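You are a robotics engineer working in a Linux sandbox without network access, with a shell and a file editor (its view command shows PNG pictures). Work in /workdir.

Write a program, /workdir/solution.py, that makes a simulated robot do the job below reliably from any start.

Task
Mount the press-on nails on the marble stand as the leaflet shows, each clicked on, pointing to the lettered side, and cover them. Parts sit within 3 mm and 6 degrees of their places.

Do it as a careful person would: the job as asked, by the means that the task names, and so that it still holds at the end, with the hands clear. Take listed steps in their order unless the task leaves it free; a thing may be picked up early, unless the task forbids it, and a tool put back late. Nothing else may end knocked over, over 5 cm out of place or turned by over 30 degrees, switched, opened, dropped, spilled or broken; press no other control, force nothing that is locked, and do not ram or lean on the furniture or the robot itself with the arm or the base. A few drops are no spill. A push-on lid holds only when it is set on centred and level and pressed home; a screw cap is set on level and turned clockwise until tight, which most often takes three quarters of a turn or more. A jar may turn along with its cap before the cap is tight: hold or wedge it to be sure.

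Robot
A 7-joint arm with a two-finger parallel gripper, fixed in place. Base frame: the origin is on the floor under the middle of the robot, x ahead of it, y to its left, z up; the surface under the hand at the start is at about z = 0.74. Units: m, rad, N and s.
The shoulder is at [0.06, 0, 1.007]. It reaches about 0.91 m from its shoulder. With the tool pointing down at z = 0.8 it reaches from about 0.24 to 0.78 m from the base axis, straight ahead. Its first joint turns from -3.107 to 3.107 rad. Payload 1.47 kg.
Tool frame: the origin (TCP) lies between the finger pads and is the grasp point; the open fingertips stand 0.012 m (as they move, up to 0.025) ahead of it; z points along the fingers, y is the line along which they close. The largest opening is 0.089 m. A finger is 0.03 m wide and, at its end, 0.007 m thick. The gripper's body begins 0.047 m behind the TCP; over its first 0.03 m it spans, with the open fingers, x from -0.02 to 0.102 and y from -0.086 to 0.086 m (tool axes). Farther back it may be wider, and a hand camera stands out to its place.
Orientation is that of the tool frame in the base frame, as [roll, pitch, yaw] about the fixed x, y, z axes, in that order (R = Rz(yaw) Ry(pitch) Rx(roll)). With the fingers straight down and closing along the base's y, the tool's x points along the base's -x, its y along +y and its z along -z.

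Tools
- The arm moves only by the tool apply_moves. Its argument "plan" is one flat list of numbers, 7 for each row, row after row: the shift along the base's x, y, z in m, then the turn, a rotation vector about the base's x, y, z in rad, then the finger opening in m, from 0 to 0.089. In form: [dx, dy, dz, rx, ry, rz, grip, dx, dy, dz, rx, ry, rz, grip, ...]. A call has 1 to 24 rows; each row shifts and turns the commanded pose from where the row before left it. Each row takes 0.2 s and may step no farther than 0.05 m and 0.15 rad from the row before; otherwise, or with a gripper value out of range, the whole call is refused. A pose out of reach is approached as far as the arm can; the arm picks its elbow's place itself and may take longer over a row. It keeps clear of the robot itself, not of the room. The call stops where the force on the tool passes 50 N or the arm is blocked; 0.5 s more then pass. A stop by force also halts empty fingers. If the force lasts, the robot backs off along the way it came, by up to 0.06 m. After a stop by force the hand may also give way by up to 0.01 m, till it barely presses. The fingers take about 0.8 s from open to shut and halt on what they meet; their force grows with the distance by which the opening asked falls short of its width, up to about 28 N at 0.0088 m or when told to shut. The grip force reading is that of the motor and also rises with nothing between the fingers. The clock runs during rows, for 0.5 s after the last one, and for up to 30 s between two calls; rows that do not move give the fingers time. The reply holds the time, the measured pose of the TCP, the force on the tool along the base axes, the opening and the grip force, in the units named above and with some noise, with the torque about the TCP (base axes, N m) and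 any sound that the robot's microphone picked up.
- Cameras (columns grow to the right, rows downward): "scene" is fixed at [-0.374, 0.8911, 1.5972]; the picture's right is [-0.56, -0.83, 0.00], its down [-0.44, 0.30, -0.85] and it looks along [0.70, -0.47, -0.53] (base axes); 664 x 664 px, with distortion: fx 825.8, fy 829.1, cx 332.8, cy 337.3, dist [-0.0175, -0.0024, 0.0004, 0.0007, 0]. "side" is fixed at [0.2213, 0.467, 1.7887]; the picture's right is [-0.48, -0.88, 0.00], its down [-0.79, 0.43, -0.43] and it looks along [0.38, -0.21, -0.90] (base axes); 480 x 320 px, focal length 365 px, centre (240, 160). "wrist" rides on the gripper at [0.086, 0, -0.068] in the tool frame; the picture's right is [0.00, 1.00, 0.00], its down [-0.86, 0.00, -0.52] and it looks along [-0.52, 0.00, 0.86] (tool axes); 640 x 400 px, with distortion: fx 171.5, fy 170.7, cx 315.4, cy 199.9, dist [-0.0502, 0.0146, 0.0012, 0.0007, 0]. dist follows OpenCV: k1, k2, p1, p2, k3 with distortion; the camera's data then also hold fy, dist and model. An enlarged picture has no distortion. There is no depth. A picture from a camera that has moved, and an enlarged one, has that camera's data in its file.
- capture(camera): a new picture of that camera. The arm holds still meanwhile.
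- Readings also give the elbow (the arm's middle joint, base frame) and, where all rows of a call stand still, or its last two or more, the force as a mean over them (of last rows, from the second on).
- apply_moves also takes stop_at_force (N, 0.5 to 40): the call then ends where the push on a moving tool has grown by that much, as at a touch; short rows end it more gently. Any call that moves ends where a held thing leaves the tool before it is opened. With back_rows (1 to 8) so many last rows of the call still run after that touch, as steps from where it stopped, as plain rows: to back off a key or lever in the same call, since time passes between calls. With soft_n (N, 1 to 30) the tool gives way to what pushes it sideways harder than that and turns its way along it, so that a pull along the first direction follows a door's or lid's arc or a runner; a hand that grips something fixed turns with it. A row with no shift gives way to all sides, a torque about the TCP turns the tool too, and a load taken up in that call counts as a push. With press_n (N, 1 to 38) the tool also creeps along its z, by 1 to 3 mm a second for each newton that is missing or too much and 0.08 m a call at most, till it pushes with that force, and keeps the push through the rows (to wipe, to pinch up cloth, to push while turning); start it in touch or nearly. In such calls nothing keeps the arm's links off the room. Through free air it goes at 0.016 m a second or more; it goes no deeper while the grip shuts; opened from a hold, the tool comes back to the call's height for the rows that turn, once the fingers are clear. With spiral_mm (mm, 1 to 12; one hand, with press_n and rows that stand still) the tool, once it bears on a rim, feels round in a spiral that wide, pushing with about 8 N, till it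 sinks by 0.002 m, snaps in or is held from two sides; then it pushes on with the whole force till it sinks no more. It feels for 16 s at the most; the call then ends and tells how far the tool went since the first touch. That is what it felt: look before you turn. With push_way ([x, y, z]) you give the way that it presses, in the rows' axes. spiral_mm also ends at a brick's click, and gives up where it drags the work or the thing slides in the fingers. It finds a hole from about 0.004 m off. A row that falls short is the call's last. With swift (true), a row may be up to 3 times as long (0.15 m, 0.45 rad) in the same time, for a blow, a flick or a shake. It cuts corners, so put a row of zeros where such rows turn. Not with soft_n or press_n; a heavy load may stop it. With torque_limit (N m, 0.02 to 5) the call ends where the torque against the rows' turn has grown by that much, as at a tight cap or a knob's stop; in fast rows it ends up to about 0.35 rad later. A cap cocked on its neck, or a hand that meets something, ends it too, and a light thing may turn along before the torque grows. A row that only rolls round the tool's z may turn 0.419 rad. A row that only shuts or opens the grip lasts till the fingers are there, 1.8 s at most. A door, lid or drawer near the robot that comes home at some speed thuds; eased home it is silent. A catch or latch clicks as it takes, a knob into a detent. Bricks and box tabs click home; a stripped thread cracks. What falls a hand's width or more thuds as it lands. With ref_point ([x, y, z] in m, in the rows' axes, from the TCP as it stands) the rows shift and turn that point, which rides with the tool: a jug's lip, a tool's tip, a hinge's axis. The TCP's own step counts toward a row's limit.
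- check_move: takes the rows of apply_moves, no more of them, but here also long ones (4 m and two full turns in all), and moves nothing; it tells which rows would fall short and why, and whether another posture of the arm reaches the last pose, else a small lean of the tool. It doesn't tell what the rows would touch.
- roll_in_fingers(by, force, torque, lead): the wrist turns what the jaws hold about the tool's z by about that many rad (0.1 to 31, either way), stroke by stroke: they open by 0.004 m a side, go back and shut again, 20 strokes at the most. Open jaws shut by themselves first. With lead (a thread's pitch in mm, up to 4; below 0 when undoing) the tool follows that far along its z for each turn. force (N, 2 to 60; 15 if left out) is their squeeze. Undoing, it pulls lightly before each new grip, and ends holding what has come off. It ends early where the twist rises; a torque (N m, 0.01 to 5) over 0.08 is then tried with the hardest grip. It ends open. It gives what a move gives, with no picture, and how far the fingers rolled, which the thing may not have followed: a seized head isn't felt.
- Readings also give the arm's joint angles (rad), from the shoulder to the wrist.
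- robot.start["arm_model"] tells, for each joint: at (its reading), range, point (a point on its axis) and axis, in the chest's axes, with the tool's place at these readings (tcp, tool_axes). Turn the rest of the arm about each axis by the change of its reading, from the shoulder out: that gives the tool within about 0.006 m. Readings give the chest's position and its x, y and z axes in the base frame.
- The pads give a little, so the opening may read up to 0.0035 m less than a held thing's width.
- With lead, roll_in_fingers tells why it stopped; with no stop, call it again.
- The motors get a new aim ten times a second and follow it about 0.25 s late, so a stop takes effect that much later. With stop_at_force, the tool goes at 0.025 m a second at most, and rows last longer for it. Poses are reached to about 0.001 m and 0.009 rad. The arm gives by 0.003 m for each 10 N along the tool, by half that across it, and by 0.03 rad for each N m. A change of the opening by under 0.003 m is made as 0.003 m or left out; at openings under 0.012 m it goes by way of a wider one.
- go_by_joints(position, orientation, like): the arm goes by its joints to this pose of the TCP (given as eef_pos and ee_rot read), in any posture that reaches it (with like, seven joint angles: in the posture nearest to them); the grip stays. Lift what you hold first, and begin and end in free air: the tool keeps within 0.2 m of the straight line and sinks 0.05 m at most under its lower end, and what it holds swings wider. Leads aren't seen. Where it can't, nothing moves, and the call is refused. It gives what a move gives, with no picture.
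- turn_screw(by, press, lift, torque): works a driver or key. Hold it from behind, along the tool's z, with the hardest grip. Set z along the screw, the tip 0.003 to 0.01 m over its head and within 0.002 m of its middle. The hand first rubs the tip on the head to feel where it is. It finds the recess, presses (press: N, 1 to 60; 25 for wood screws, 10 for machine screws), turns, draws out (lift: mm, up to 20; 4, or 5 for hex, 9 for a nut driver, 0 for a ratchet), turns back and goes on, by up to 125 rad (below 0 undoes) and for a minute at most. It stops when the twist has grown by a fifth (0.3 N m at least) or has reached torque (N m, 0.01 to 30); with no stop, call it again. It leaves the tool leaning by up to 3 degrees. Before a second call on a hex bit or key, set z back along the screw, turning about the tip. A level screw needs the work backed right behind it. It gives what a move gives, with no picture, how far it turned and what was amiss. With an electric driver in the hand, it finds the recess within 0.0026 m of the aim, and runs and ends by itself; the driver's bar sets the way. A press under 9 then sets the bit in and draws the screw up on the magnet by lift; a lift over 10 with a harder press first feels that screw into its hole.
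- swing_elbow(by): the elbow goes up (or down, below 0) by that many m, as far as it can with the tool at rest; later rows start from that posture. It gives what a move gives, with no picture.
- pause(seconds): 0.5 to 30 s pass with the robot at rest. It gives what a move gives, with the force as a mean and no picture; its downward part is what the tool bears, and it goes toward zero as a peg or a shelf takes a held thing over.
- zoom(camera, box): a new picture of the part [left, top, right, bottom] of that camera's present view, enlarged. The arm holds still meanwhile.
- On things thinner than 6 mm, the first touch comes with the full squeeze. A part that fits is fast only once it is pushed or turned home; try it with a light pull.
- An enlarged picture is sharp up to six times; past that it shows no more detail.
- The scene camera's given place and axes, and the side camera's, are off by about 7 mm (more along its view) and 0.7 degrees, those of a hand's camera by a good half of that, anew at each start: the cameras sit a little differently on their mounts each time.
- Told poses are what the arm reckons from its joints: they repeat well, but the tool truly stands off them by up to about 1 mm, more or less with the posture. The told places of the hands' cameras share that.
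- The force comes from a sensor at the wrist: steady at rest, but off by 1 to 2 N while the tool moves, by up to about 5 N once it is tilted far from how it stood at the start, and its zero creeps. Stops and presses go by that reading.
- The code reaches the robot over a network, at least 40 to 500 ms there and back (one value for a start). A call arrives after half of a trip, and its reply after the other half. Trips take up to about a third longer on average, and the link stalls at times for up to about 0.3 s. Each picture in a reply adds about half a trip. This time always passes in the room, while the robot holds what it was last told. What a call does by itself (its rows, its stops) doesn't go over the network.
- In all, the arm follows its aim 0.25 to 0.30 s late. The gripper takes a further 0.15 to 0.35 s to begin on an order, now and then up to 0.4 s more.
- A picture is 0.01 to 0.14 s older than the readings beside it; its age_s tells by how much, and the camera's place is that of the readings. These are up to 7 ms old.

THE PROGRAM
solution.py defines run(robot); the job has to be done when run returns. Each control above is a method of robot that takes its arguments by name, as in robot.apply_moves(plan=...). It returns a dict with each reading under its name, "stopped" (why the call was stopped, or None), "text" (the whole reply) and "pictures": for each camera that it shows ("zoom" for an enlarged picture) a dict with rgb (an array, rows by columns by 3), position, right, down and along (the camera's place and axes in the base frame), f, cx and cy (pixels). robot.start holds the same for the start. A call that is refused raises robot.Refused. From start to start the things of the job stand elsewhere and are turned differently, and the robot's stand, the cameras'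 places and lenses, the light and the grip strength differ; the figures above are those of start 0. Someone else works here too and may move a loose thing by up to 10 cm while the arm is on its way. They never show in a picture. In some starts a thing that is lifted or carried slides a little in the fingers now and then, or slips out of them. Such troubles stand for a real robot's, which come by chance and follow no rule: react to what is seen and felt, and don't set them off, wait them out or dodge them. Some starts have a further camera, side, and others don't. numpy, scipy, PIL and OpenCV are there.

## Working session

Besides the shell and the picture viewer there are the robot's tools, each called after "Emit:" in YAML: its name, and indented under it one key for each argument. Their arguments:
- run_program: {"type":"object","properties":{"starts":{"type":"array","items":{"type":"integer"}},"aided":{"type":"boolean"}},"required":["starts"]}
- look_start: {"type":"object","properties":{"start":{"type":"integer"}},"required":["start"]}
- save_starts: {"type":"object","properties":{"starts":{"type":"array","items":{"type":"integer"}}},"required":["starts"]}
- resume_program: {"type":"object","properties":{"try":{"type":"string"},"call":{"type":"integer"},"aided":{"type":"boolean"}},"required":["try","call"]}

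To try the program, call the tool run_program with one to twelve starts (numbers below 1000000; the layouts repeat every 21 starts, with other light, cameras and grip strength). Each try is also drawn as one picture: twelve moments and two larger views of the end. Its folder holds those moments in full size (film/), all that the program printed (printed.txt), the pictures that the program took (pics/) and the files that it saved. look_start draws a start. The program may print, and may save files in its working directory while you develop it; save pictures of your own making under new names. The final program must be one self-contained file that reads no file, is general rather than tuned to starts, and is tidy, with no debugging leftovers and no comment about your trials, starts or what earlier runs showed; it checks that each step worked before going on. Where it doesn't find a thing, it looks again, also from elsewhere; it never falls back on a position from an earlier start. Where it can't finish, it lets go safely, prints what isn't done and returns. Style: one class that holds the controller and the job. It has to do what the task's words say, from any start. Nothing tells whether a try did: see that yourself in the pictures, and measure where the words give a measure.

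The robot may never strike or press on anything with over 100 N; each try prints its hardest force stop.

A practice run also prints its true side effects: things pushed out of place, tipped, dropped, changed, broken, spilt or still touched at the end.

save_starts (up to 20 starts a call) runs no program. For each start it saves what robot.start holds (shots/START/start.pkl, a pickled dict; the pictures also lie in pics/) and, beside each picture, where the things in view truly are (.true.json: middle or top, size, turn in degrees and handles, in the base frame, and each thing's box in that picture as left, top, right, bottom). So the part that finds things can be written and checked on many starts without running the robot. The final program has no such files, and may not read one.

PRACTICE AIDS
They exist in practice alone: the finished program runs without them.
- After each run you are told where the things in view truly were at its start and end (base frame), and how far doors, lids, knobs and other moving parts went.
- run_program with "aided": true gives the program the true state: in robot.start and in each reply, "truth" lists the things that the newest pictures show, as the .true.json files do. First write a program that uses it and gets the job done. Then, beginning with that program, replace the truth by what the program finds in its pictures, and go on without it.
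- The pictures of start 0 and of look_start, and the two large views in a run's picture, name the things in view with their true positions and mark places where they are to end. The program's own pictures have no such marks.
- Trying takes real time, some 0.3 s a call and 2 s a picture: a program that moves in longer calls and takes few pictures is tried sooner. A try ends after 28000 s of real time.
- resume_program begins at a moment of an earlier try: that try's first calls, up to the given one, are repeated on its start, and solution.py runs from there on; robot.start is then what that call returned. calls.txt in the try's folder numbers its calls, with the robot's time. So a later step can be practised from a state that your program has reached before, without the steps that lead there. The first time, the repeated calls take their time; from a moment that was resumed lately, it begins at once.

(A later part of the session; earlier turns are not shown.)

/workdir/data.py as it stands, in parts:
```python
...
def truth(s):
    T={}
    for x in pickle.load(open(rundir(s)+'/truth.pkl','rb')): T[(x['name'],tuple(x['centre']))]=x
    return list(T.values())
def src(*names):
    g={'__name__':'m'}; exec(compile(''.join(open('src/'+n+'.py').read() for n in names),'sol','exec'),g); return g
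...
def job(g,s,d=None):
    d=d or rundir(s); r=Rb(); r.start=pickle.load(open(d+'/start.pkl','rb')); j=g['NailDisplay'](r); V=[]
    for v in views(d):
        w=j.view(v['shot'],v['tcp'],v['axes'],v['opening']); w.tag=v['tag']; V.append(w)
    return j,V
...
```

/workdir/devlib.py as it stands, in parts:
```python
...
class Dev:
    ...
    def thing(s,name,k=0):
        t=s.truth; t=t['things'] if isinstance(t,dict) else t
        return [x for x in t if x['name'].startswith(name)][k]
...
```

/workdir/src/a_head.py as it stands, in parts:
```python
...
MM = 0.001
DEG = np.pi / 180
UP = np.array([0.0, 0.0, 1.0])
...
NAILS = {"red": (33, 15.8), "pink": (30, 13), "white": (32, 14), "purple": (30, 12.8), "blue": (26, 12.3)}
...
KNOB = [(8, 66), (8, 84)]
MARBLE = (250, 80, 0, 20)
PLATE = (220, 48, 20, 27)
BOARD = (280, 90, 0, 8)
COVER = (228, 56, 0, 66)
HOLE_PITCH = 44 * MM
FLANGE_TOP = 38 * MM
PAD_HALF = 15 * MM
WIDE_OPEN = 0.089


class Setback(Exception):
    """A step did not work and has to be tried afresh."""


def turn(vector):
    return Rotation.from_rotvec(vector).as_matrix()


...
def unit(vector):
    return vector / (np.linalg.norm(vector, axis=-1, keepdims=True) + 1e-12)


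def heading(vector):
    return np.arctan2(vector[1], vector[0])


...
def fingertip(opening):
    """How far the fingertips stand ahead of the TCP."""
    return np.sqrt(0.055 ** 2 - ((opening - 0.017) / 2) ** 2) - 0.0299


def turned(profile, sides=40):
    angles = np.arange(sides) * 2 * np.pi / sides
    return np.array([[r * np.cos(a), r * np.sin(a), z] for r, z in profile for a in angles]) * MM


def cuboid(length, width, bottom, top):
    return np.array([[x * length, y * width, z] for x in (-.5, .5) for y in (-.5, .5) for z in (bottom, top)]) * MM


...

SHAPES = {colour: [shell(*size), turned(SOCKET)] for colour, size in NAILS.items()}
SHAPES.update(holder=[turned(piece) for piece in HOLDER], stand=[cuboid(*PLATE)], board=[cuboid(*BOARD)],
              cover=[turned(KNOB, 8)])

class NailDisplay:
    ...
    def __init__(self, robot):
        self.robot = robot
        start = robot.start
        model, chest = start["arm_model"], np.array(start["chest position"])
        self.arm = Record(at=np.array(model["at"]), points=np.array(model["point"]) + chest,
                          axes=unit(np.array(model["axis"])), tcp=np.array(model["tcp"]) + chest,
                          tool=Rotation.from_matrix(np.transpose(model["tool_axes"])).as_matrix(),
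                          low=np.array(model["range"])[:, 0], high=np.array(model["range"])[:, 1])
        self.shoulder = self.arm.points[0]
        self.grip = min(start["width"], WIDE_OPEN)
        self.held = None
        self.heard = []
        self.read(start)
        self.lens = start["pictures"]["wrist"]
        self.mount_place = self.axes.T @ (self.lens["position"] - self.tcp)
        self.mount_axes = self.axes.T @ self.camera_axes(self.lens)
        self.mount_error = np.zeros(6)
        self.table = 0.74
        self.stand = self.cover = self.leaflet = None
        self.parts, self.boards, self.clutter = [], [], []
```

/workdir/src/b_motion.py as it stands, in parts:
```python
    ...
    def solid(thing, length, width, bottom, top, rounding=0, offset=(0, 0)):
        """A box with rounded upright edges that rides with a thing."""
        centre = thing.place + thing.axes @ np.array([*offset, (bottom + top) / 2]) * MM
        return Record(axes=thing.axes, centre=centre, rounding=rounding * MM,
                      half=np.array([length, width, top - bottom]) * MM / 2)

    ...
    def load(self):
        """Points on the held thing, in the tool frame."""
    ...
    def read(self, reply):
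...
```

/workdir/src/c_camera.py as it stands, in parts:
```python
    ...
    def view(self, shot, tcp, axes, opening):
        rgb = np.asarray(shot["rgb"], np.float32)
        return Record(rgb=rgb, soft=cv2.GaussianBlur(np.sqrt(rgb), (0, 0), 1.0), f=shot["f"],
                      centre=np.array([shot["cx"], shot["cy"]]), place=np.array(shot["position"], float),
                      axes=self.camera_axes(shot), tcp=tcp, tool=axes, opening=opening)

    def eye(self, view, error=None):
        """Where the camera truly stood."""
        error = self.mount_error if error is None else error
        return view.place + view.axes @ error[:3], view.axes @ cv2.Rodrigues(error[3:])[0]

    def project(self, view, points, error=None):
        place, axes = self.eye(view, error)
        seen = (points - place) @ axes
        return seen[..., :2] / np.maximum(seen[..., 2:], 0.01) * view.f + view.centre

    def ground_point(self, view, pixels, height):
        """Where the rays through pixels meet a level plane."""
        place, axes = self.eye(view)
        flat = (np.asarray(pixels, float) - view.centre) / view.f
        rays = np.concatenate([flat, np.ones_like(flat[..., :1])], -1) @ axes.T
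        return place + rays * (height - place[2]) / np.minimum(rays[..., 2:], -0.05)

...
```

View /workdir/m.png

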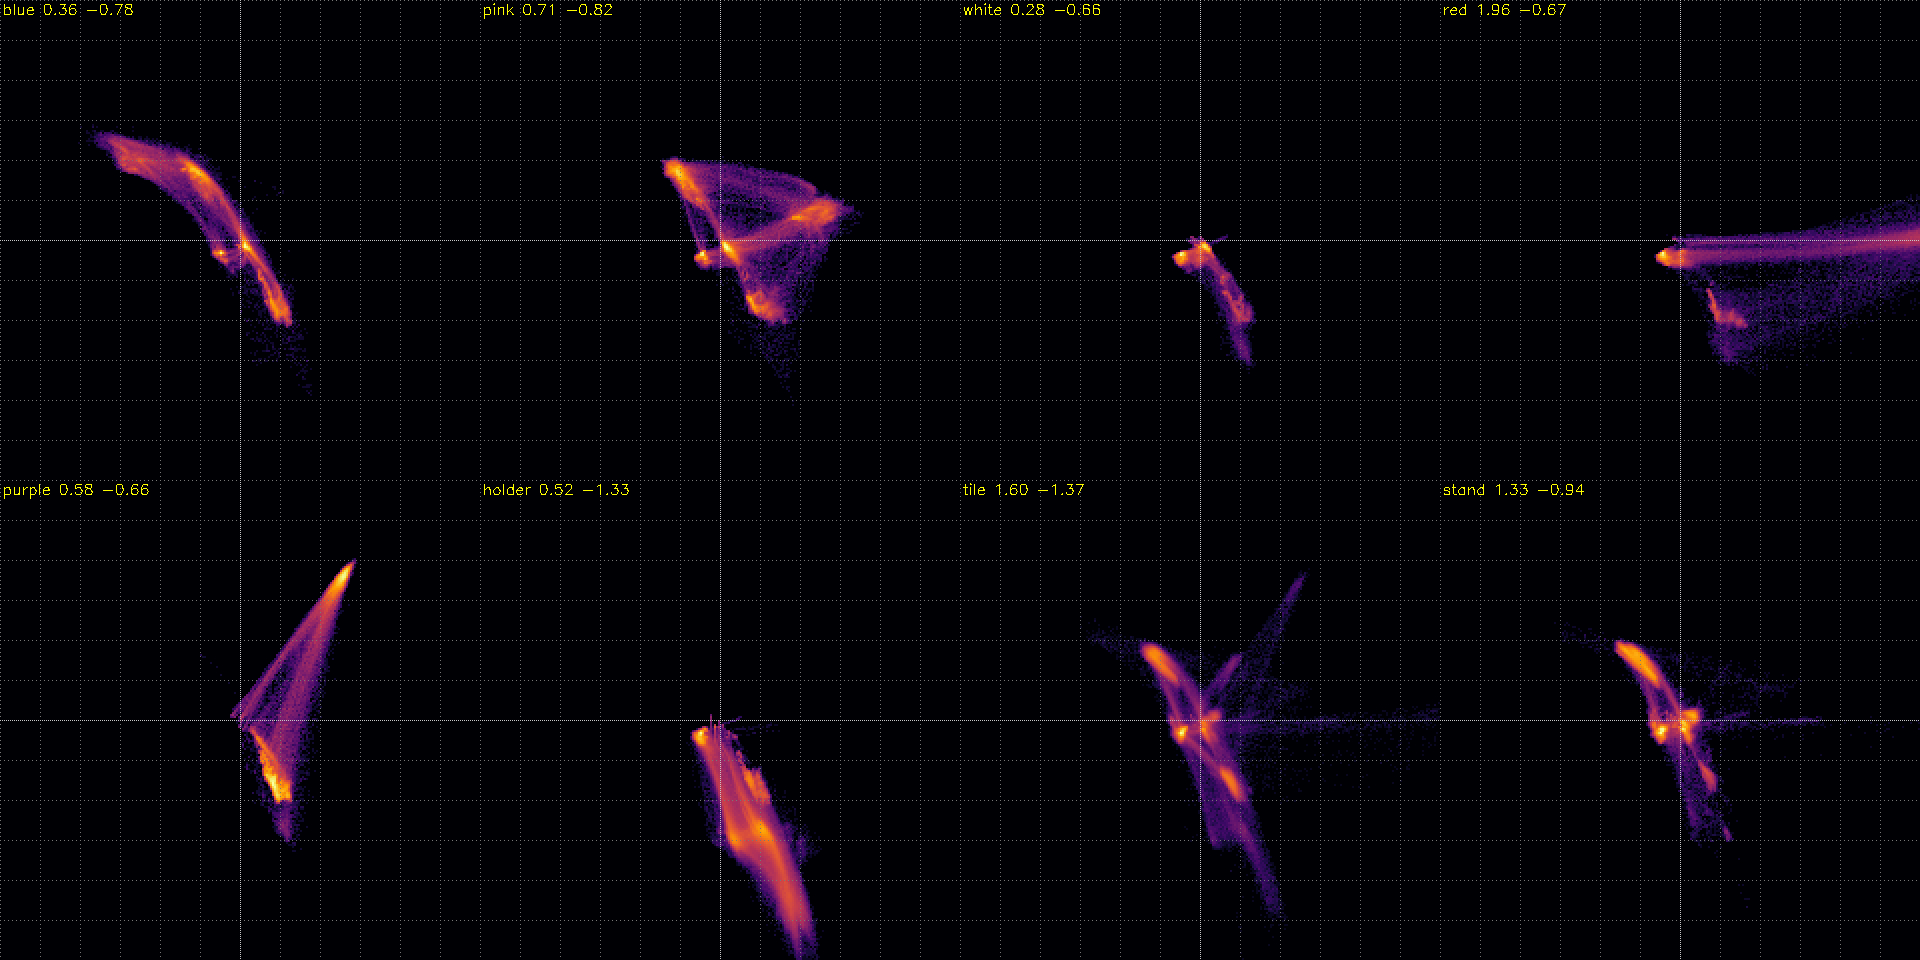

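```bash
cd /workdir && python - <<'E'
s=open('src/a_head.py').read()
s=s.replace('''HOLE_PITCH = 44 * MM''','''LEAFLET = (420, 297, 63 * DEG)
HOLE_PITCH = 44 * MM''')
s=s.replace('''WIDE_OPEN = 0.089
''','''WIDE_OPEN = 0.089
# Colours as log(red / green) and log(blue / green), with the table top as the white balance's reference.
TABLE_TINT = np.array([0.91, 1.0, 0.935])
COLOURS = {"table": [(-.09, -.07), (-.09, .02)], "mat": [(-.25, .36), (-.14, .22), (-.05, .1)],
           "wood": [(.09, -.21), (.2, -.36)], "cloth": [(.14, .25)], "white": [(.035, -.03)],
           "holder": [(.03, -.47), (.22, -.58), (.35, -.9)], "red": [(.95, 0), (.7, -.2)], "pink": [(.4, .12)],
           "purple": [(.42, .58)], "blue": [(-.47, .41)], "dark": []}
CLASS = {name: index for index, name in enumerate(COLOURS)}
''')
s=s.replace('''SHAPES = {colour''','''def sheet(length, height, slope):
    return cuboid(length, 1, 0, height) @ turn([np.pi / 2 - slope, 0, 0])


def colour_table():
    """The nearest colour for each pair of log ratios, in steps of 0.01 from -1.28 on."""
    grid = np.moveaxis(np.mgrid[-128:128, -128:128], 0, -1) / 100
    owners, tints = zip(*[(CLASS[name], tint) for name in COLOURS for tint in COLOURS[name]])
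    return np.array(owners, np.uint8)[np.linalg.norm(grid[:, :, None] - tints, axis=-1).argmin(-1)]


def disc(diameter):
    return cv2.getStructuringElement(cv2.MORPH_ELLIPSE, (int(diameter) // 2 * 2 + 1,) * 2)


def paint(mask, pixels, value=1):
    """Fills the convex hull of some pixels."""
    hull = cv2.convexHull(np.clip(pixels, -4000, 4000).astype(np.float32))
    return cv2.fillConvexPoly(mask, np.round(hull * 16).astype(np.int32), value, shift=4)


def pose(kind, place, axes):
    return Record(kind=kind, name=f"{kind} nail" if kind in NAILS else kind, place=np.array(place, float),
                  axes=np.array(axes, float))


def corners(thing, pieces=None):
    """The points of each convex piece of a thing, in the base frame."""
    return [piece @ thing.axes.T + thing.place for piece in pieces or SHAPES[thing.kind]]


NEAREST_COLOUR = colour_table()
SHAPES = {colour''')
s=s.replace("cover=[turned(KNOB, 8)])","cover=[turned(KNOB, 8)], case=[cuboid(*COVER)], leaflet=[sheet(*LEAFLET)])")
s=s.replace("        self.table = 0.74\n","        self.balance = self.table_top = None\n        self.table = 0.74\n")
open('src/a_head.py','w').write(s)
E
cat > src/d_vision.py <<'E'

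    # ---- Colours

    def set_balance(self, views):
        """Takes the pale green table top as the reference for colour and brightness."""
        pixels = np.vstack([view.rgb[::6, ::6].reshape(-1, 3) for view in views]) + 1
        tint = np.log(pixels[:, [0, 2]] / pixels[:, 1:2])
        greenish = (tint.sum(1) < -0.06) & (tint[:, 0] < 0.05) & (tint[:, 1] < 0.1)
        table = pixels[np.linalg.norm(tint - np.median(tint[greenish], 0), axis=1) < 0.04]
        self.balance = (TABLE_TINT / np.median(table / table[:, 1:2], 0)).astype(np.float32)
        self.dim = 0.5 * np.median(table[:, 1])

    def classes(self, view):
        """The colour class of each pixel."""
        if view.classes is None:
            rgb = cv2.GaussianBlur(view.rgb * self.balance, (0, 0), 1.0)
            tone = np.log(rgb + 8)
            red, blue = (np.clip(100 * (tone[..., i] - tone[..., 1]) + 128.5, 0, 255).astype(np.uint8) for i in (0, 2))
            view.classes = NEAREST_COLOUR[red, blue]
            view.classes[(view.classes == CLASS["white"]) & (rgb[..., 1] < self.dim)] = CLASS["dark"]
        return view.classes

    def silhouette(self, view, pieces):
        mask = np.zeros(view.rgb.shape[:2], np.uint8)
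        place, axes = self.eye(view)
        for piece in pieces:
            if ((piece - place) @ axes[:, 2]).max() > 0.03:
                paint(mask, self.project(view, piece))
        return mask

    @staticmethod
    def fingers(view):
        half, tip = view.opening / 2 / MM, fingertip(view.opening) / MM
        shape = np.array([(x, half + y, tip + z) for x in (-16, 16)
                          for y, z in ((0, 1), (9, 1), (0, -40), (24, -40), (52, -70))]) * MM
        return [(shape * (1, side, 1)) @ view.tool.T + view.tcp for side in (-1, 1)]

    def sightings(self, view, known=()):
        """Patches that have the colour and the size of a part and do not belong to a known thing."""
        classes = self.classes(view)
        place, axes = self.eye(view)
        middle = self.ground_point(view, np.array(classes.shape[::-1]) / 2, self.table)
        scale = view.f * MM / ((middle - place) @ axes[:, 2])
        taken = [piece for thing in known for piece in corners(thing)]
        taken = self.silhouette(view, self.fingers(view)) | cv2.dilate(self.silhouette(view, taken), disc(6 * scale))
        found = []
        for kind in ("holder", "red", "purple", "pink", "blue", "white"):
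            mask = ((classes == CLASS[kind]) & (taken == 0)).astype(np.uint8)
            if kind == "white":
                mask[self.pale_ground(view, scale) > 0] = 0
            thin, least, most, height = {"holder": (3, 90, 2500, 22), "white": (5, 50, 700, 10)}.get(
                kind, (1.5, 14, 700, 12))
            mask = cv2.morphologyEx(cv2.morphologyEx(mask, cv2.MORPH_OPEN, disc(thin * scale)),
                                    cv2.MORPH_CLOSE, disc(5 * scale))
            _, _, stats, centres = cv2.connectedComponentsWithStats(mask)
            for area, pixel in zip(stats[1:, cv2.CC_STAT_AREA], centres[1:]):
                point = self.ground_point(view, pixel, self.table + height * MM)
                area = area * ((point - place) @ axes[:, 2] / view.f / MM) ** 2
                fringe = kind != "holder" and any(other.kind in NAILS and other.kind != kind and other.area > 0.1 * area
                                                  and np.linalg.norm(other.place - point) < 0.018 for other in found)
                if least < area < most and not fringe and self.on_table(point) > 0:
                    found.append(Record(kind=kind, place=point, eye=place, area=area))
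        return found

    def pale_ground(self, view, scale):
        """Where the marble or a glare on the cover could be taken for something white."""
        stand = self.stand
        mask = self.silhouette(view, corners(stand, [cuboid(*MARBLE), cuboid(*PLATE)]))
        mask[self.silhouette(view, corners(stand, [cuboid(*PLATE[:2], PLATE[3], PLATE[3])])) > 0] = 0
        hole = turned([(10.5, PLATE[3])])
        mask |= self.silhouette(view, corners(stand, [hole + (i * HOLE_PITCH, 0, 0) for i in range(-2, 3)]))
        if self.cover:
            mask |= self.silhouette(view, corners(self.cover, [cuboid(*COVER[:2], COVER[3], COVER[3])]))
        return cv2.dilate(mask, disc(6 * scale))

    def on_table(self, point):
        """How far inside the table's edge a point lies."""
        return cv2.pointPolygonTest(self.table_top, (float(point[0]), float(point[1])), True)

    # ---- Outlines

    def outline(self, view, thing):
        """Points on a thing's outline in a picture, their pixels and the outline's normals there."""
        place, axes = self.eye(view)
        hulls = []
        for piece in corners(thing):
            pixels = self.project(view, piece)
            order = cv2.convexHull(pixels.astype(np.float32), returnPoints=False)[:, 0]
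            sides = np.roll(pixels[order], -1, 0) - pixels[order]
            hulls.append((piece[order], pixels[order], sides, unit(sides[:, ::-1] * (1, -1))))
        found = []
        for points, pixels, sides, normals in hulls:
            lengths = np.linalg.norm(sides, axis=1)
            marks = np.r_[0, np.cumsum(lengths)]
            along = np.arange(1.5, marks[-1], 3)
            i = np.searchsorted(marks, along) - 1
            j, share, depth = (i + 1) % len(points), (along - marks[i]) / lengths[i], (points - place) @ axes[:, 2]
            spots = pixels[i] + sides[i] * share[:, None]
            share = share * depth[i] / (share * depth[i] + (1 - share) * depth[j])
            free = np.ones(len(i), bool)
            for _, others, _, outward in hulls:
                free &= ((spots + 2 * normals[i]) @ outward.T - (others * outward).sum(1)).max(1) > 0
            found.append(np.c_[points[i] + (points[j] - points[i]) * share[:, None], spots, normals[i]][free])
        found = np.vstack(found)
        found = found[((found[:, 3:5] > 8) & (found[:, 3:5] < np.array(view.rgb.shape[1::-1]) - 8)).all(1)]
        behind = self.silhouette(view, self.fingers(view))[found[:, 4].astype(int), found[:, 3].astype(int)] > 0
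        between = np.abs((found[:, :3] - view.tcp) @ view.tool[:, 1]) < view.opening / 2 + MM
        return np.split(found[~behind | between], [3, 5], 1)

    @staticmethod
    def edges(view, pixels, normals, reach, faintest):
        """How far along each normal the best edge lies, and whether there is one."""
        steps = np.arange(-reach, reach + 1)
        path = (pixels[:, None] + steps[:, None] * normals[:, None]).astype(np.float32)
        slope = np.gradient(cv2.remap(view.soft, path[..., 0], path[..., 1], cv2.INTER_LINEAR,
                                      borderMode=cv2.BORDER_REPLICATE), axis=1)
        grey = slope.mean(2, keepdims=True)
        strength = np.sqrt((grey ** 2).sum(2) + 6 * ((slope - grey) ** 2).sum(2))
        best = (strength * np.exp(-0.5 * (steps / (0.8 * reach)) ** 2))[:, 1:-1].argmax(1) + 1
        before, peak, after = (strength[np.arange(len(best)), best + k] for k in (-1, 0, 1))
        fine = np.clip(0.5 * (before - after) / np.minimum(before - 2 * peak + after, -1e-6), -1, 1)
        return steps[best] + fine, (peak > faintest) & (peak >= np.maximum(before, after))

    def fit(self, thing, views, play, reaches=(12, 8, 5, 4), frame=np.eye(3), calibrate=False, faintest=0.08):
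        """Moves a thing till its outline lies on edges; returns the share of the outline that does.

        play is how far it may be off: three shifts in mm and three turns in degrees, along the frame's axes.
        """
        play = np.r_[np.multiply(play[:3], MM), np.multiply(play[3:], DEG), calibrate * np.repeat([4 * MM, DEG], 3)]
        gone = np.zeros(12)
        for reach in reaches:
            rows, misses, total = [np.zeros((0, 12))], [np.zeros(0)], 0
            for view in views:
                points, pixels, normals = self.outline(view, thing)
                if len(points):
                    offsets, seen = self.edges(view, pixels, normals, reach, faintest)
                    place, axes = self.eye(view)
                    pull = np.c_[normals * view.f, -((pixels - view.centre) * normals).sum(1)] @ axes.T
                    pull /= ((points - place) @ axes[:, 2])[:, None]
                    rows.append(np.c_[pull @ frame, np.cross(points - thing.place, pull) @ frame,
                                      -pull @ view.axes, -np.cross(points - place, pull) @ axes][seen] * play)
                    misses.append(offsets[seen])
                    total += len(points)
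            rows, misses, step = np.vstack(rows), np.concatenate(misses), np.zeros(12)
            for softness in (reach / 2, reach / 3, reach / 4, reach / 5):
                weights = 0.15 / (1 + ((misses - rows @ step) / softness) ** 2)
                step = np.linalg.solve(rows.T @ (rows * weights[:, None]) + np.eye(12), rows.T @ (weights * misses) - gone)
            gone += step
            thing.place = thing.place + frame @ (step * play)[:3]
            thing.axes = turn(frame @ (step * play)[3:6]) @ thing.axes
            self.mount_error = self.mount_error + (step * play)[6:]
        return (np.abs(misses - rows @ step) < 1.5).sum() / max(total, 40)

    def triangulate(self, views, pixels):
        eyes = np.array([self.eye(view)[0] for view in views])
        rays = unit(np.array([self.ground_point(view, pixel, self.table) for view, pixel in zip(views, pixels)]) - eyes)
        across = np.eye(3) - rays[:, :, None] * rays[:, None]
        return np.linalg.solve(across.sum(0) + 1e-9 * np.eye(3), (across @ eyes[..., None]).sum(0))[:, 0]

    def likeness(self, view, thing, size=48):
        """How well a part's colours match a picture, and the pixel at which its origin does best."""
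        place, axes = self.eye(view)
        shrink = 1.5 / MM * ((thing.middle - place) @ axes[:, 2]) / view.f
        origin = self.project(view, thing.middle) - 1.5 * size / shrink
        if view.evidence is None:
            masks = np.dstack([self.classes(view) == CLASS[kind] for kind in (thing.kind, "white")]).astype(np.float32)
            view.evidence = cv2.warpAffine(masks, np.c_[np.eye(2), -origin] * shrink, (3 * size, 3 * size)) - 0.4
        pieces = [(self.project(view, piece) - origin) * shrink - size * 0.6 for piece in corners(thing)]
        layers = [(piece, (0, 1) if thing.kind in NAILS and i else (1, 0)) for i, piece in enumerate(pieces)]
        stencil = np.zeros((int(1.8 * size), int(1.8 * size), 2), np.float32)
        for piece, value in layers[::-1 if (place - thing.place) @ thing.axes[:, 2] > 0 else 1]:
            paint(stencil, piece, value)
        _, score, _, at = cv2.minMaxLoc(cv2.matchTemplate(view.evidence, stencil, cv2.TM_CCORR))
        return score, self.project(view, thing.place) + (np.array(at) - size * 0.6) / shrink

    def recognise(self, kind, middle, views):
        """The pose of a part that two pictures show near a point, and the share of its outline that they bear out."""
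        holder = kind == "holder"
        guesses = []
        for view in views:
            view.evidence = None
        for roll in (0, 92) if holder else (0, 90, -90, 130, -130, 165, -165):
            for yaw in (0,) if holder and not roll else range(0, 360, 15):
                axes = turn(yaw * DEG * UP) @ turn([roll * DEG, 0, 0])
                guess = pose(kind, middle - axes[:, 2] * (20 if holder else 10) * MM, axes)
                guess.middle = middle
                scores, pixels = zip(*(self.likeness(view, guess) for view in views))
                guess.place, guess.score = self.triangulate(views, pixels), sum(scores)
                guesses.append(guess)
        guesses = sorted(guesses, key=lambda guess: -guess.score)[:6]
        for guess in guesses:
            guess.share = self.fit(guess, views, (6, 6, 6, 20, 20, 20), (14, 10, 8, 6, 5, 4))
            guess.score = sum(self.likeness(view, guess)[0] for view in views)
        most = max(1.0, *(guess.score for guess in guesses))
        return max(guesses, key=lambda guess: guess.share + guess.score / most)
E
cat > src/e_survey.py <<'E'

    # ---- The lie of the table

    def overhead(self, views, height, weights):
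        """A map, seen from straight above, of the weights of the colours that pictures show at a height."""
        values = np.array([weights.get(name, 0) for name in COLOURS], np.float32)
        ground = np.dstack([MAP_GRID, np.full(MAP_GRID.shape[:2], self.table + height * MM)])
        total, count = np.zeros((2, *ground.shape[:2]), np.float32)
        for view in views:
            pixels = self.project(view, ground).astype(np.float32)
            open_view = 1 - self.silhouette(view, self.fingers(view)).astype(np.float32)
            total += cv2.remap(values[self.classes(view)] * open_view, pixels, None, cv2.INTER_LINEAR)
            count += cv2.remap(open_view, pixels, None, cv2.INTER_LINEAR)
        return total / np.maximum(count, 1)

    def search_map(self, kind, chart, boxes, yaws):
        """Where a pattern of boxes (length, width, offset across, weight) matches a map best, and how well."""
        size = int(max(box[0] for box in boxes) * MM / MAP_STEP * 0.6) + 10
        padded = cv2.copyMakeBorder(chart, size, size, size, size, cv2.BORDER_CONSTANT)
        best = -np.inf, None
        for yaw in yaws:
            axes = turn((yaw - 90) * DEG * UP)
            stencil = np.zeros((2 * size + 1,) * 2, np.float32)
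            for length, width, offset, weight in boxes:
                points = (cuboid(length, width, 0, 0) + (0, offset * MM, 0)) @ axes.T
                paint(stencil, points[:, :2] / MAP_STEP + size, weight)
            _, score, _, (column, row) = cv2.minMaxLoc(cv2.matchTemplate(padded, stencil / np.abs(stencil).sum(),
                                                                         cv2.TM_CCORR))
            if score > best[0]:
                best = score, pose(kind, [*MAP_GRID[row, column], self.table], axes)
        return best

    @staticmethod
    def patches(chart, least):
        """The outlines of the patches of a map that cover at least so many square metres."""
        outlines = cv2.findContours((chart > 0.5).astype(np.uint8), cv2.RETR_EXTERNAL, cv2.CHAIN_APPROX_SIMPLE)[0]
        return [MAP_GRID[outline[:, 0, 1], outline[:, 0, 0]].astype(np.float32) for outline in outlines
                if cv2.contourArea(outline) * MAP_STEP ** 2 > least]

    def map_stand(self, views):
        """Finds the stand; its y axis points away from the lettered side, which faces the robot."""
        chart = self.overhead(views, PLATE[3], {"white": 1, "dark": -1})
        score, stand = self.search_map("stand", chart, [(*MARBLE[:2], 0, 1), (*PLATE[:2], 0, -1)], range(-90, 90, 4))
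        if score < 0.3:
            raise Setback("the stand was not found")
        self.stand = stand
        return score,self.fit(stand, views, (10, 10, 0, 0, 0, 5), (10, 6, 4))

    def map_table(self, views):
        """Finds the table's edges and the large things that the hand has to keep clear of."""
        chart = cv2.morphologyEx(self.overhead(views, 0, {"table": 1, "mat": 1}), cv2.MORPH_OPEN, disc(9))
        self.table_top = cv2.convexHull(max(self.patches(chart, 0), key=cv2.contourArea))
        inside = paint(np.zeros(chart.shape, np.float32), (self.table_top[:, 0] - MAP_GRID[0, 0]) / MAP_STEP)
        self.clutter, self.boards = [], []
        for patch in self.patches(self.overhead(views, 0, {"cloth": 2}) * inside, 0.003):
            centre, (length, width), yaw = cv2.minAreaRect(patch)
            heap = pose("cloth", [*centre, self.table], turn(yaw * DEG * UP))
            self.clutter.append(self.solid(heap, length / MM, width / MM, 0, 85, 0.3 * min(length, width) / MM))
        chart = self.overhead(views, BOARD[3], {"wood": 1, "holder": 1}) * inside
        for _ in range(2):
            score, board = self.search_map("board", chart, [(BOARD[0] + 20, BOARD[1] + 20, 0, -1), (*BOARD[:2], 0, 1)],
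                                           range(-90, 90, 4))
            if score > 0.45:
                board.score=score,self.fit(board, views, (6, 6, 0, 0, 0, 3), (8, 5, 4))
                board.pegs = []
                self.boards.append(board)
                paint(chart, (corners(board)[0][:, :2] - MAP_GRID[0, 0]) / MAP_STEP, 0)
        chart = self.overhead(views, 0, {"white": 1, "dark": 1, "table": -1}) * inside
        score, self.leaflet = self.search_map("leaflet", chart, [(LEAFLET[0] + 60, 60, 0, -1), (LEAFLET[0], 30, 15, 1)],
                                              range(-45, 46, 3))
        return score,self.fit(self.leaflet, views, (10, 10, 0, 0, 0, 3), (10, 6, 4))
E
python - <<'E'
s=open('/workdir/src/a_head.py').read()
s=s.replace("CLASS = {name","MAP_STEP = 2 * MM\nMAP_GRID = np.dstack(np.meshgrid(np.arange(0.1, 1.1, MAP_STEP), np.arange(-0.85, 0.85, MAP_STEP)))\nCLASS = {name")
open('/workdir/src/a_head.py','w').write(s)
s=open('/workdir/src/c_camera.py').read()
s=s.replace("tool=axes, opening=opening)","tool=axes, opening=opening, classes=None)")
open('/workdir/src/c_camera.py','w').write(s)
E
cat > t4.py <<'E'
from data import *
import time,sys
g=src('a_head','b_motion','c_camera','d_vision','e_survey'); globals().update({k:v for k,v in g.items() if k[0]!='_'})
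def err(t,x): return '%5.1f %5.1f %5.1f'%(*((t.place[:2]-x['centre'][:2])*1e3),heading(t.axes[:,0])/DEG-x['yaw'])
for s in range(20):
    t0=time.time(); j,V=job(g,s); T=[v for v in V if v.tag=='tile']; j.set_balance(T); tr=truth(s); by=lambda n:[x for x in tr if n in x['name']]
    a=j.map_stand(T); b=j.map_table(T)
    L=by('leaflet')[0]; d=(np.r_[L['centre'][:2],.74]-j.leaflet.place)@j.leaflet.axes*1e3
    print(s,'stand %.2f %.2f'%a,err(j.stand,by('marble')[0]),'| leaf %.2f %.2f'%b,d[:2].round(),round(heading(j.leaflet.axes[:,0])/DEG-L['yaw'],1),'|',*['%.2f %.2f '%B.score+err(B,min(by('board'),key=lambda x:np.linalg.norm(x['centre']-B.place))) for B in j.boards],len(j.clutter),'%.1fs'%(time.time()-t0))
E
python t4.py
```

```text
0 stand 0.44 0.36  -2.7   2.7  -1.9 | leaf 0.88 0.59 [ 2. 95.] -0.1 | 0.72 0.57  -4.7   2.1  -0.4 0.69 0.44  -1.5   3.6  -0.1 1 2.8s
1 stand 0.45 0.72  -6.6  -6.2  -0.2 | leaf 0.91 0.57 [-3. 98.] 0.0 | 0.72 0.46  -2.1  -6.5  -1.5 0.68 0.35  -6.7   1.9  -0.3 1 3.9s
2 stand 0.39 0.88  -1.1  -4.0  -0.1 | leaf 0.89 0.87 [-1. 92.] -0.5 | 0.72 0.42   1.5   1.1  -0.9 0.69 0.56  -0.2  -1.5   0.4 1 2.8s
3 stand 0.56 0.78  -5.6  -0.3   0.6 | leaf 0.93 0.63 [ 0. 98.] -0.3 | 0.74 0.56  -4.2  -2.3  -0.4 0.70 0.64  -4.3   4.6   0.1 1 2.8s
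4 stand 0.46 0.34 260.9 -117.1   2.9 | leaf 0.96 0.91 [ 2. 91.] 0.1 | 0.73 0.71  -1.1   1.9   0.1 0.70 0.59   1.7   0.7   0.2 1 2.8s
5 stand 0.53 0.91  -0.9  -2.3  -0.6 | leaf 0.95 0.77 [-2. 94.] -0.2 | 0.73 0.82  -0.6  -2.0  -0.3 0.70 0.79  -2.9  -1.5  -0.1 1 2.4s
6 stand 0.55 0.29   1.9  -2.5  -0.4 | leaf 0.84 0.67 [-3. 89.] -0.3 | 0.73 0.46   5.5  -2.8  -0.6 0.71 0.65   0.2  -2.9   0.1 1 3.1s
7 stand 0.41 0.71   1.4  -4.5   0.1 | leaf 0.93 0.51 [ 4. 87.] -0.4 | 0.70 0.54   6.6  -0.6  -0.4 0.65 0.35  -2.6  -3.8   0.2 1 2.4s
8 stand 0.48 0.34   3.4 -10.6  -0.6 | leaf 0.90 0.61 [-12.  88.] -0.4 | 0.71 0.51   8.4  -6.3  -0.6 0.65 0.26  -0.9 -11.0  -1.9 1 2.6s
9 stand 0.51 0.61 484.0  45.1 -25.8 | leaf 0.89 0.39 [  2. 101.] -0.2 | 0.73 0.44  -5.3  -3.7   0.8 0.70 0.33  -5.6   6.7   1.3 1 2.4s
10 stand 0.54 0.83   2.6  -3.2   0.3 | leaf 0.93 0.72 [-4. 91.] -0.2 | 0.73 0.66   4.1  -1.6   0.1 0.71 0.73   0.4  -2.5  -0.4 1 2.6s
11 stand 0.40 0.81  -6.4   1.7  -0.5 | leaf 0.89 0.43 [  2. 101.] 0.9 | 0.72 0.61  -7.6  -7.3  -0.6 0.69 0.27  -7.6   4.3  -1.4 1 2.5s
12 stand 0.47 0.51   1.9  -9.7  -0.3 | leaf 0.89 0.49 [-13.  88.] -1.3 | 0.72 0.47   6.9  -7.4  -1.8 0.68 0.37  -4.2  -9.2  -1.3 1 2.4s
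13 stand 0.51 0.80  -4.6   1.3   0.0 | leaf 0.97 0.84 [ 1. 97.] -0.1 | 0.74 0.73  -4.1  -2.5  -0.2 0.71 0.60  -3.2   1.5  -0.0 1 2.4s
14 stand 0.54 0.64  -4.7  -4.5  -0.9 | leaf 0.96 0.88 [ -5. 100.] -0.2 | 0.72 0.51  -2.8  -7.9  -1.0 0.70 0.66  -7.3  -1.9  -0.5 1 2.7s
15 stand 0.46 0.57  -3.2  -4.1  -0.6 | leaf 0.93 0.69 [-5. 97.] 0.1 | 0.73 0.36  -2.2  -7.7   0.7 0.70 0.37  -4.8  -0.5  -0.4 1 2.4s
16 stand 0.37 0.31 -102.6 762.9  -4.7 | leaf 0.92 0.43 [-3. 90.] -0.8 | 0.74 0.51   3.7  -2.9  -1.3 0.71 0.49  -1.4  -1.8  -0.4 1 2.7s
17 stand 0.48 0.52   4.9   6.3  -0.3 | leaf 0.96 0.69 [ 1. 87.] -0.1 | 0.72 0.84   1.9   6.2   0.2 0.70 0.80   5.7   2.0   0.1 1 2.5s
18 stand 0.52 0.47  -6.6  -5.7   0.6 | leaf 0.92 0.52 [  0. 100.] -0.4 | 0.74 0.69  -4.9  -7.4   0.0 0.70 0.45  -5.8   1.4  -0.2 1 2.7s
19 stand 0.56 0.64   2.5   2.8   0.3 | leaf 0.93 0.60 [ 3. 92.] 0.4 | 0.70 0.64   2.5   2.2   0.3 0.70 0.44   0.2   3.9   0.3 1 2.5s
```

```bash
cd /workdir && python - <<'E'
s=open('/workdir/src/e_survey.py').read()
a=s.index('        chart = self.overhead(views, PLATE[3]'); b=s.index('    def map_table')
s=s[:a]+'''        chart = self.overhead(views, MARBLE[3], {"white": 1, "dark": 1})
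        score, stand = self.search_map("marble", chart, [(MARBLE[0] + 50, MARBLE[1] + 50, 0, -1), (*MARBLE[:2], 0, 1)],
                                       range(-90, 90, 4))
        if score < 0.25 or self.on_table(stand.place) < 0:
            raise Setback("the stand was not found")
        self.fit(stand, views, (8, 8, 0, 0, 0, 3), (10, 6))
        self.stand = pose("stand", stand.place, stand.axes)
        return score,self.fit(self.stand, views, (4, 4, 0, 0, 0, 2), (10, 8, 6, 4), calibrate=True)

'''+s[b:]
open('/workdir/src/e_survey.py','w').write(s)
s=open('/workdir/src/a_head.py').read()
s=s.replace("case=[cuboid(*COVER)],","case=[cuboid(*COVER)], marble=[cuboid(*MARBLE)],\n             ")
open('/workdir/src/a_head.py','w').write(s)
E
cat > t4.py <<'E'
from data import *
import time,sys
g=src('a_head','b_motion','c_camera','d_vision','e_survey'); globals().update({k:v for k,v in g.items() if k[0]!='_'})
def err(t,x): return '%5.1f %5.1f %5.1f'%(*((t.place[:2]-x['centre'][:2])*1e3),heading(t.axes[:,0])/DEG-x['yaw'])
st={}
for s in range(20):
    t0=time.time(); j,V=job(g,s); T=[v for v in V if v.tag=='tile']; j.set_balance(T); tr=truth(s); by=lambda n:[x for x in tr if n in x['name']]
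    b=j.map_table(T); a=j.map_stand(T); e0=err(j.stand,by('marble')[0])
    q=j.fit(j.stand,[v for v in V if v.tag in('tile','stand','cover','leaflet')],(4,4,0,0,0,2),(8,6,4,4),calibrate=True)
    b=j.map_table(T)
    L=by('leaflet')[0]; d=(np.r_[L['centre'][:2],.74]-j.leaflet.place)@j.leaflet.axes*1e3
    print(s,'%.2f %.2f'%a,e0,'| %.2f'%q,err(j.stand,by('marble')[0]),(j.mount_error/np.repeat([MM,DEG],3)).round(1),'| %.2f'%b[1],d[:2].round(),'|',*['%.2f '%B.score[1]+err(B,min(by('board'),key=lambda x:np.linalg.norm(x['centre']-B.place))) for B in j.boards])
    st[s]={k:getattr(j,k) for k in 'balance dim table_top stand boards leaflet clutter mount_error'.split()}
pickle.dump(st,open('st.pkl','wb'))
E
python t4.py
```

```text
0 0.47 0.89   0.1   2.2   0.6 | 0.87   0.2   0.4   0.4 [-1.9 -1.2 -0.5 -0.6 -0.1 -0.5] | 0.76 [ 0. 92.] | 0.86   0.0   1.1  -0.3 0.73   0.3  -0.2   0.1
1 0.48 0.97  -0.2  -0.3   0.1 | 0.96   0.2   1.9   0.3 [ 3.   2.  -4.8 -0.6  0.4 -0.6] | 0.87 [ 2. 93.] | 0.77  -0.4   3.0   0.1 0.72   1.5   2.6   0.7
2 0.47 1.00  -0.4  -2.0   0.1 | 0.99  -0.6   1.2   0.5 [ 1.  -2.4 -6.3 -0.4  0.3 -0.4] | 0.92 [ 2. 93.] | 0.79  -1.2   1.4  -0.5 0.87  -0.4   0.9   0.4
3 0.48 0.96  -1.7   1.4   0.5 | 0.99  -0.5   2.0   0.7 [ 0.   3.4 -2.2 -0.3  0.3  0. ] | 0.75 [ 3. 93.] | 0.80  -1.3   1.8   0.1 0.86   0.4   2.1   0.1
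4 0.48 1.00  -0.1   0.8   0.1 | 0.99  -1.0   0.3   0.1 [-1.6 -3.7 -2.4 -0.4 -0.   0. ] | 0.91 [ 0. 92.] | 0.66  -1.7   0.4  -0.3 0.82  -0.4   0.6   0.1
5 0.48 0.98  -0.5  -2.3  -0.4 | 0.93   0.2  -0.2  -0.3 [ 2.9 -3.5 -2.6 -0.8 -0.1 -0.1] | 0.84 [ 0. 94.] | 0.76  -0.8   0.3   0.0 0.55  -1.0   0.4  -0.5
6 0.48 0.95   1.3  -0.7   0.2 | 0.98   2.2  -0.3   0.3 [1.4 0.8 6.7 0.6 0.1 0.3] | 0.97 [-2. 91.] | 0.85   2.2  -1.3  -0.4 0.71   0.7  -0.6   0.1
7 0.46 1.00  -0.7  -0.1  -0.0 | 0.98   0.6   0.0   0.0 [ 4.1 -0.4 -8.7  0.2 -0.3  0.2] | 0.73 [-0. 92.] | 0.86   1.1   0.9  -0.1 0.95  -0.2  -0.9  -0.1
8 0.46 0.93  -0.1  -2.3  -0.5 | 0.95  -0.6   0.7  -0.1 [ 6.7  1.7 -5.2  0.4  0.6 -0. ] | 0.94 [ 1. 92.] | 0.93  -0.6   1.0   0.1 0.68   0.2   0.6   0.1
9 0.47 1.00  -0.4   1.0   0.1 | 1.00  -0.4   0.6  -0.0 [-1.8  2.4  4.  -0.3  0.1 -0.5] | 0.85 [ 0. 94.] | 0.76  -0.6   0.2   0.4 0.73  -0.9   0.2   0.3
10 0.49 0.96   1.7  -2.0  -0.1 | 0.94   1.4   0.0   0.1 [ 4.8 -0.3  0.4 -0.1 -0.2 -0.1] | 0.79 [-1. 92.] | 0.77   1.6   0.8   0.2 0.80   1.1   0.6  -0.4
11 0.48 0.96  -2.5   0.3   0.0 | 0.95  -0.8  -0.0  -0.1 [-0.5 -2.6  3.6 -1.2  0.2 -0.5] | 0.85 [-0. 95.] | 0.61  -1.1  -0.7  -0.3 0.63  -0.3  -0.1  -0.2
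12 0.47 0.95  -0.1  -3.1  -0.4 | 0.98  -1.0  -0.7  -0.1 [ 5.4 -0.4  4.7  0.4  0.9  0. ] | 0.86 [-1. 94.] | 0.86  -0.5  -0.0  -0.1 0.87  -1.0  -0.8  -0.1
13 0.48 0.99   0.2   0.7  -0.4 | 0.96  -0.6  -0.0  -0.5 [ 1.6  2.3 -1.7 -0.3 -0.2 -0.1] | 0.87 [-0. 94.] | 0.66  -1.4   0.2  -0.4 0.92  -0.7  -0.1   0.1
14 0.49 0.98  -2.8  -4.3  -0.8 | 0.88  -4.9  -4.2  -0.8 [-0.9 -4.5  3.5 -0.6  0.4  0.1] | 0.95 [-3. 98.] | 0.66  -3.0  -4.7  -0.1 0.67  -4.6  -2.1  -0.0
15 0.49 0.98   0.9  -5.1  -0.1 | 0.97  -0.9  -0.9   0.4 [ 0.8  0.2  5.6 -0.3  0.5 -0.8] | 0.85 [-1. 93.] | 0.78  -1.4  -0.5   0.1 0.64  -0.6  -0.7   0.2
16 0.49 0.93   2.4  -2.9  -0.3 | 0.94   0.6   0.0   0.3 [ 1.3 -7.  -0.2 -0.8  0.4  0.2] | 0.72 [ 1. 92.] | 0.73   0.2   0.3  -0.4 0.61   0.5   1.6  -0.1
17 0.48 0.99   1.1   1.7  -0.4 | 1.00   0.6   0.8  -0.5 [-3.7 -3.5 -2.4  0.  -0.1  0.1] | 0.84 [-1. 92.] | 0.85   0.8   0.3  -0.1 0.85   0.0   0.3  -0.1
18 0.49 0.86  -0.7  -1.2   0.3 | 0.92  -0.3   0.3   0.5 [ 2.3  0.2  5.  -0.8 -0.  -0. ] | 0.81 [ 0. 93.] | 0.75  -0.3   0.4  -0.3 0.79   0.2   0.0  -0.1
19 0.48 0.99   2.4   1.4  -0.1 | 0.99   1.7   0.8  -0.1 [-3.3  0.6 -2.1  0.1  0.2 -0.4] | 0.91 [ 0. 92.] | 0.75   1.0   1.0  -0.1 0.53   0.7   0.6  -0.1
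```

```bash
cd /workdir && cat >> data.py <<'E'
def ready(g,s):
    j,V=job(g,s); j.__dict__.update(pickle.load(open('st.pkl','rb'))[s]); return j,V
def kind_of(x): return 'holder' if x['name']=='nail tip holder' else x['name'].split()[0] if 'press-on' in x['name'] else 'cover' if 'cover' in x['name'] else None
E
cat > t5.py <<'E'
from data import *
import time,sys
g=src('a_head','b_motion','c_camera','d_vision','e_survey'); globals().update({k:v for k,v in g.items() if k[0]!='_'})
for s in range(20):
    t0=time.time(); j,V=ready(g,s); T=[v for v in V if v.tag=='tile']; tr=[x for x in truth(s) if kind_of(x)]
    C=[x for x in tr if kind_of(x)=='cover'][0]; j.cover=pose('cover',[*C['centre'][:2],.74],turn(C['yaw']*DEG*UP))
    S=[x for v in T for x in j.sightings(v,[j.leaflet,j.cover])]
    hit={i:[] for i in range(len(tr))}; false=[]
    for x in S:
        d=[np.linalg.norm(x.place[:2]-t['centre'][:2])+(1 if (kind_of(t)=='holder')!=(x.kind=='holder') else 0) for t in tr]; i=int(np.argmin(d))
        if d[i]<.02: hit[i].append((x.kind,int(x.area),int(d[i]*1e3)))
        else: false.append((x.kind,int(x.area),x.place[:2].round(2).tolist()))
    bad=[(kind_of(tr[i]),h) for i,h in hit.items() if kind_of(tr[i])!='cover' and not any(k[0]==kind_of(tr[i]) for k in h)]
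    kn=[int(x.area) for v in T for x in j.sightings(v,[j.leaflet]) if x.kind=='holder' and np.linalg.norm(x.eye+(x.place-x.eye)*(x.eye[2]-.817)/(x.eye[2]-x.place[2])-j.cover.place-.077*UP)<.012]
    print(s,'missed',bad,'false',false,'knob',kn,'maxd',max(k[2] for h in hit.values() for k in h),'%.1fs'%(time.time()-t0))
E
python t5.py
```

```text
0 missed [] false [('white', 563, [0.89, -0.01])] knob [225, 219] maxd 10 0.4s
1 missed [] false [('purple', 15, [0.9, -0.32]), ('purple', 17, [0.91, -0.34]), ('white', 121, [0.58, -0.0])] knob [121] maxd 12 0.5s
2 missed [] false [('white', 143, [0.33, 0.62]), ('white', 297, [0.39, 0.62]), ('purple', 14, [0.9, -0.39]), ('purple', 19, [0.9, -0.43]), ('white', 484, [0.71, -0.6]), ('white', 72, [1.0, -0.29]), ('purple', 274, [0.92, -0.42]), ('white', 198, [0.88, -0.6])] knob [284, 419] maxd 17 0.6s
3 missed [] false [('purple', 114, [0.9, -0.27])] knob [322] maxd 10 0.5s
4 missed [] false [('red', 58, [0.35, 0.66]), ('white', 475, [0.97, 0.66]), ('purple', 33, [0.95, -0.38]), ('white', 155, [0.66, -0.55]), ('holder', 155, [0.68, 0.23]), ('white', 605, [0.25, -0.19]), ('white', 114, [0.33, 0.66])] knob [136] maxd 18 0.6s
5 missed [] false [('purple', 31, [0.88, -0.34]), ('purple', 225, [0.93, -0.36]), ('holder', 201, [0.97, -0.56]), ('purple', 19, [0.9, -0.38]), ('purple', 27, [0.91, -0.39]), ('red', 36, [0.32, 0.66]), ('white', 443, [0.43, 0.67]), ('white', 281, [0.56, -0.05])] knob [330] maxd 12 0.4s
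6 missed [] false [('purple', 19, [0.93, -0.39]), ('purple', 183, [0.98, -0.42]), ('purple', 78, [0.96, -0.44]), ('white', 68, [0.33, 0.61]), ('white', 91, [0.38, 0.61]), ('white', 659, [0.61, 0.09])] knob [438] maxd 12 0.5s
7 missed [] false [('white', 552, [0.57, 0.23]), ('purple', 76, [0.9, -0.28])] knob [360] maxd 15 0.4s
8 missed [('blue', [('white', 169, 1), ('white', 173, 1)])] false [('purple', 32, [0.98, -0.34]), ('white', 129, [0.3, -0.52]), ('white', 357, [0.82, -0.55]), ('white', 319, [0.46, 0.67]), ('white', 97, [0.81, 0.66]), ('white', 100, [0.64, -0.06])] knob [346, 282] maxd 12 0.4s
9 missed [] false [('purple', 24, [0.87, -0.5]), ('holder', 347, [0.37, 0.51]), ('red', 47, [0.43, 0.51]), ('white', 279, [1.0, 0.46]), ('white', 71, [0.29, 0.51])] knob [274] maxd 14 0.4s
10 missed [('white', [])] false [('purple', 14, [0.89, -0.32]), ('purple', 28, [0.9, -0.25]), ('purple', 63, [0.91, -0.28]), ('white', 239, [1.0, -0.35]), ('white', 53, [0.87, 0.35]), ('holder', 135, [0.63, 0.33])] knob [332] maxd 14 0.4s
11 missed [] false [('pink', 60, [0.35, 0.66]), ('purple', 66, [0.91, -0.4]), ('white', 101, [0.86, -0.56]), ('white', 446, [1.01, -0.3]), ('purple', 198, [0.92, -0.36]), ('white', 432, [0.56, -0.04])] knob [] maxd 11 0.4s
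12 missed [('blue', [('white', 152, 4), ('white', 132, 1)])] false [('purple', 188, [0.92, -0.36]), ('purple', 84, [0.91, -0.39]), ('white', 440, [0.84, -0.55]), ('pink', 73, [0.32, 0.66]), ('white', 339, [0.43, 0.66]), ('holder', 140, [0.63, 0.31]), ('white', 569, [0.56, -0.03])] knob [138, 106] maxd 16 0.4s
13 missed [] false [('white', 157, [0.33, 0.61]), ('purple', 29, [0.9, -0.44]), ('white', 511, [0.71, -0.6]), ('purple', 21, [0.87, -0.39]), ('purple', 205, [0.92, -0.42]), ('white', 377, [0.89, -0.6]), ('white', 319, [0.76, -0.16]), ('white', 336, [0.54, -0.06])] knob [355, 138] maxd 16 0.4s
14 missed [] false [('white', 269, [0.33, 0.61]), ('purple', 24, [0.89, -0.44]), ('white', 151, [0.71, -0.6]), ('purple', 26, [0.87, -0.39]), ('purple', 234, [0.91, -0.42]), ('white', 247, [0.88, -0.61]), ('white', 60, [0.35, 0.19])] knob [339, 407] maxd 19 0.4s
15 missed [] false [('purple', 23, [0.88, -0.39]), ('purple', 189, [0.92, -0.41]), ('white', 263, [0.84, -0.6]), ('purple', 41, [0.91, -0.44]), ('white', 97, [1.0, -0.51]), ('white', 70, [0.31, 0.61]), ('white', 95, [0.36, 0.61])] knob [399, 141] maxd 14 0.4s
16 missed [] false [('white', 153, [0.33, 0.61]), ('white', 266, [0.4, 0.62]), ('purple', 41, [0.91, -0.45]), ('white', 168, [0.71, -0.6]), ('purple', 30, [0.88, -0.39]), ('purple', 211, [0.93, -0.42]), ('white', 90, [0.89, -0.61])] knob [446, 431] maxd 11 0.4s
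17 missed [] false [('white', 403, [0.86, 0.33]), ('purple', 115, [0.9, -0.27])] knob [361] maxd 14 0.4s
18 missed [] false [('white', 125, [0.57, 0.25]), ('purple', 16, [0.91, -0.29]), ('white', 324, [0.77, -0.46]), ('white', 58, [0.71, -0.45])] knob [343] maxd 13 0.4s
19 missed [] false [('purple', 14, [0.88, -0.44]), ('purple', 232, [0.92, -0.47]), ('purple', 24, [0.9, -0.44]), ('purple', 48, [0.9, -0.48]), ('purple', 14, [0.9, -0.45]), ('white', 176, [0.31, 0.56]), ('white', 58, [0.43, 0.56]), ('white', 205, [1.0, 0.51]), ('pink', 23, [0.25, 0.56]), ('white', 111, [0.74, 0.18])] knob [397, 237] maxd 17 0.4s
```

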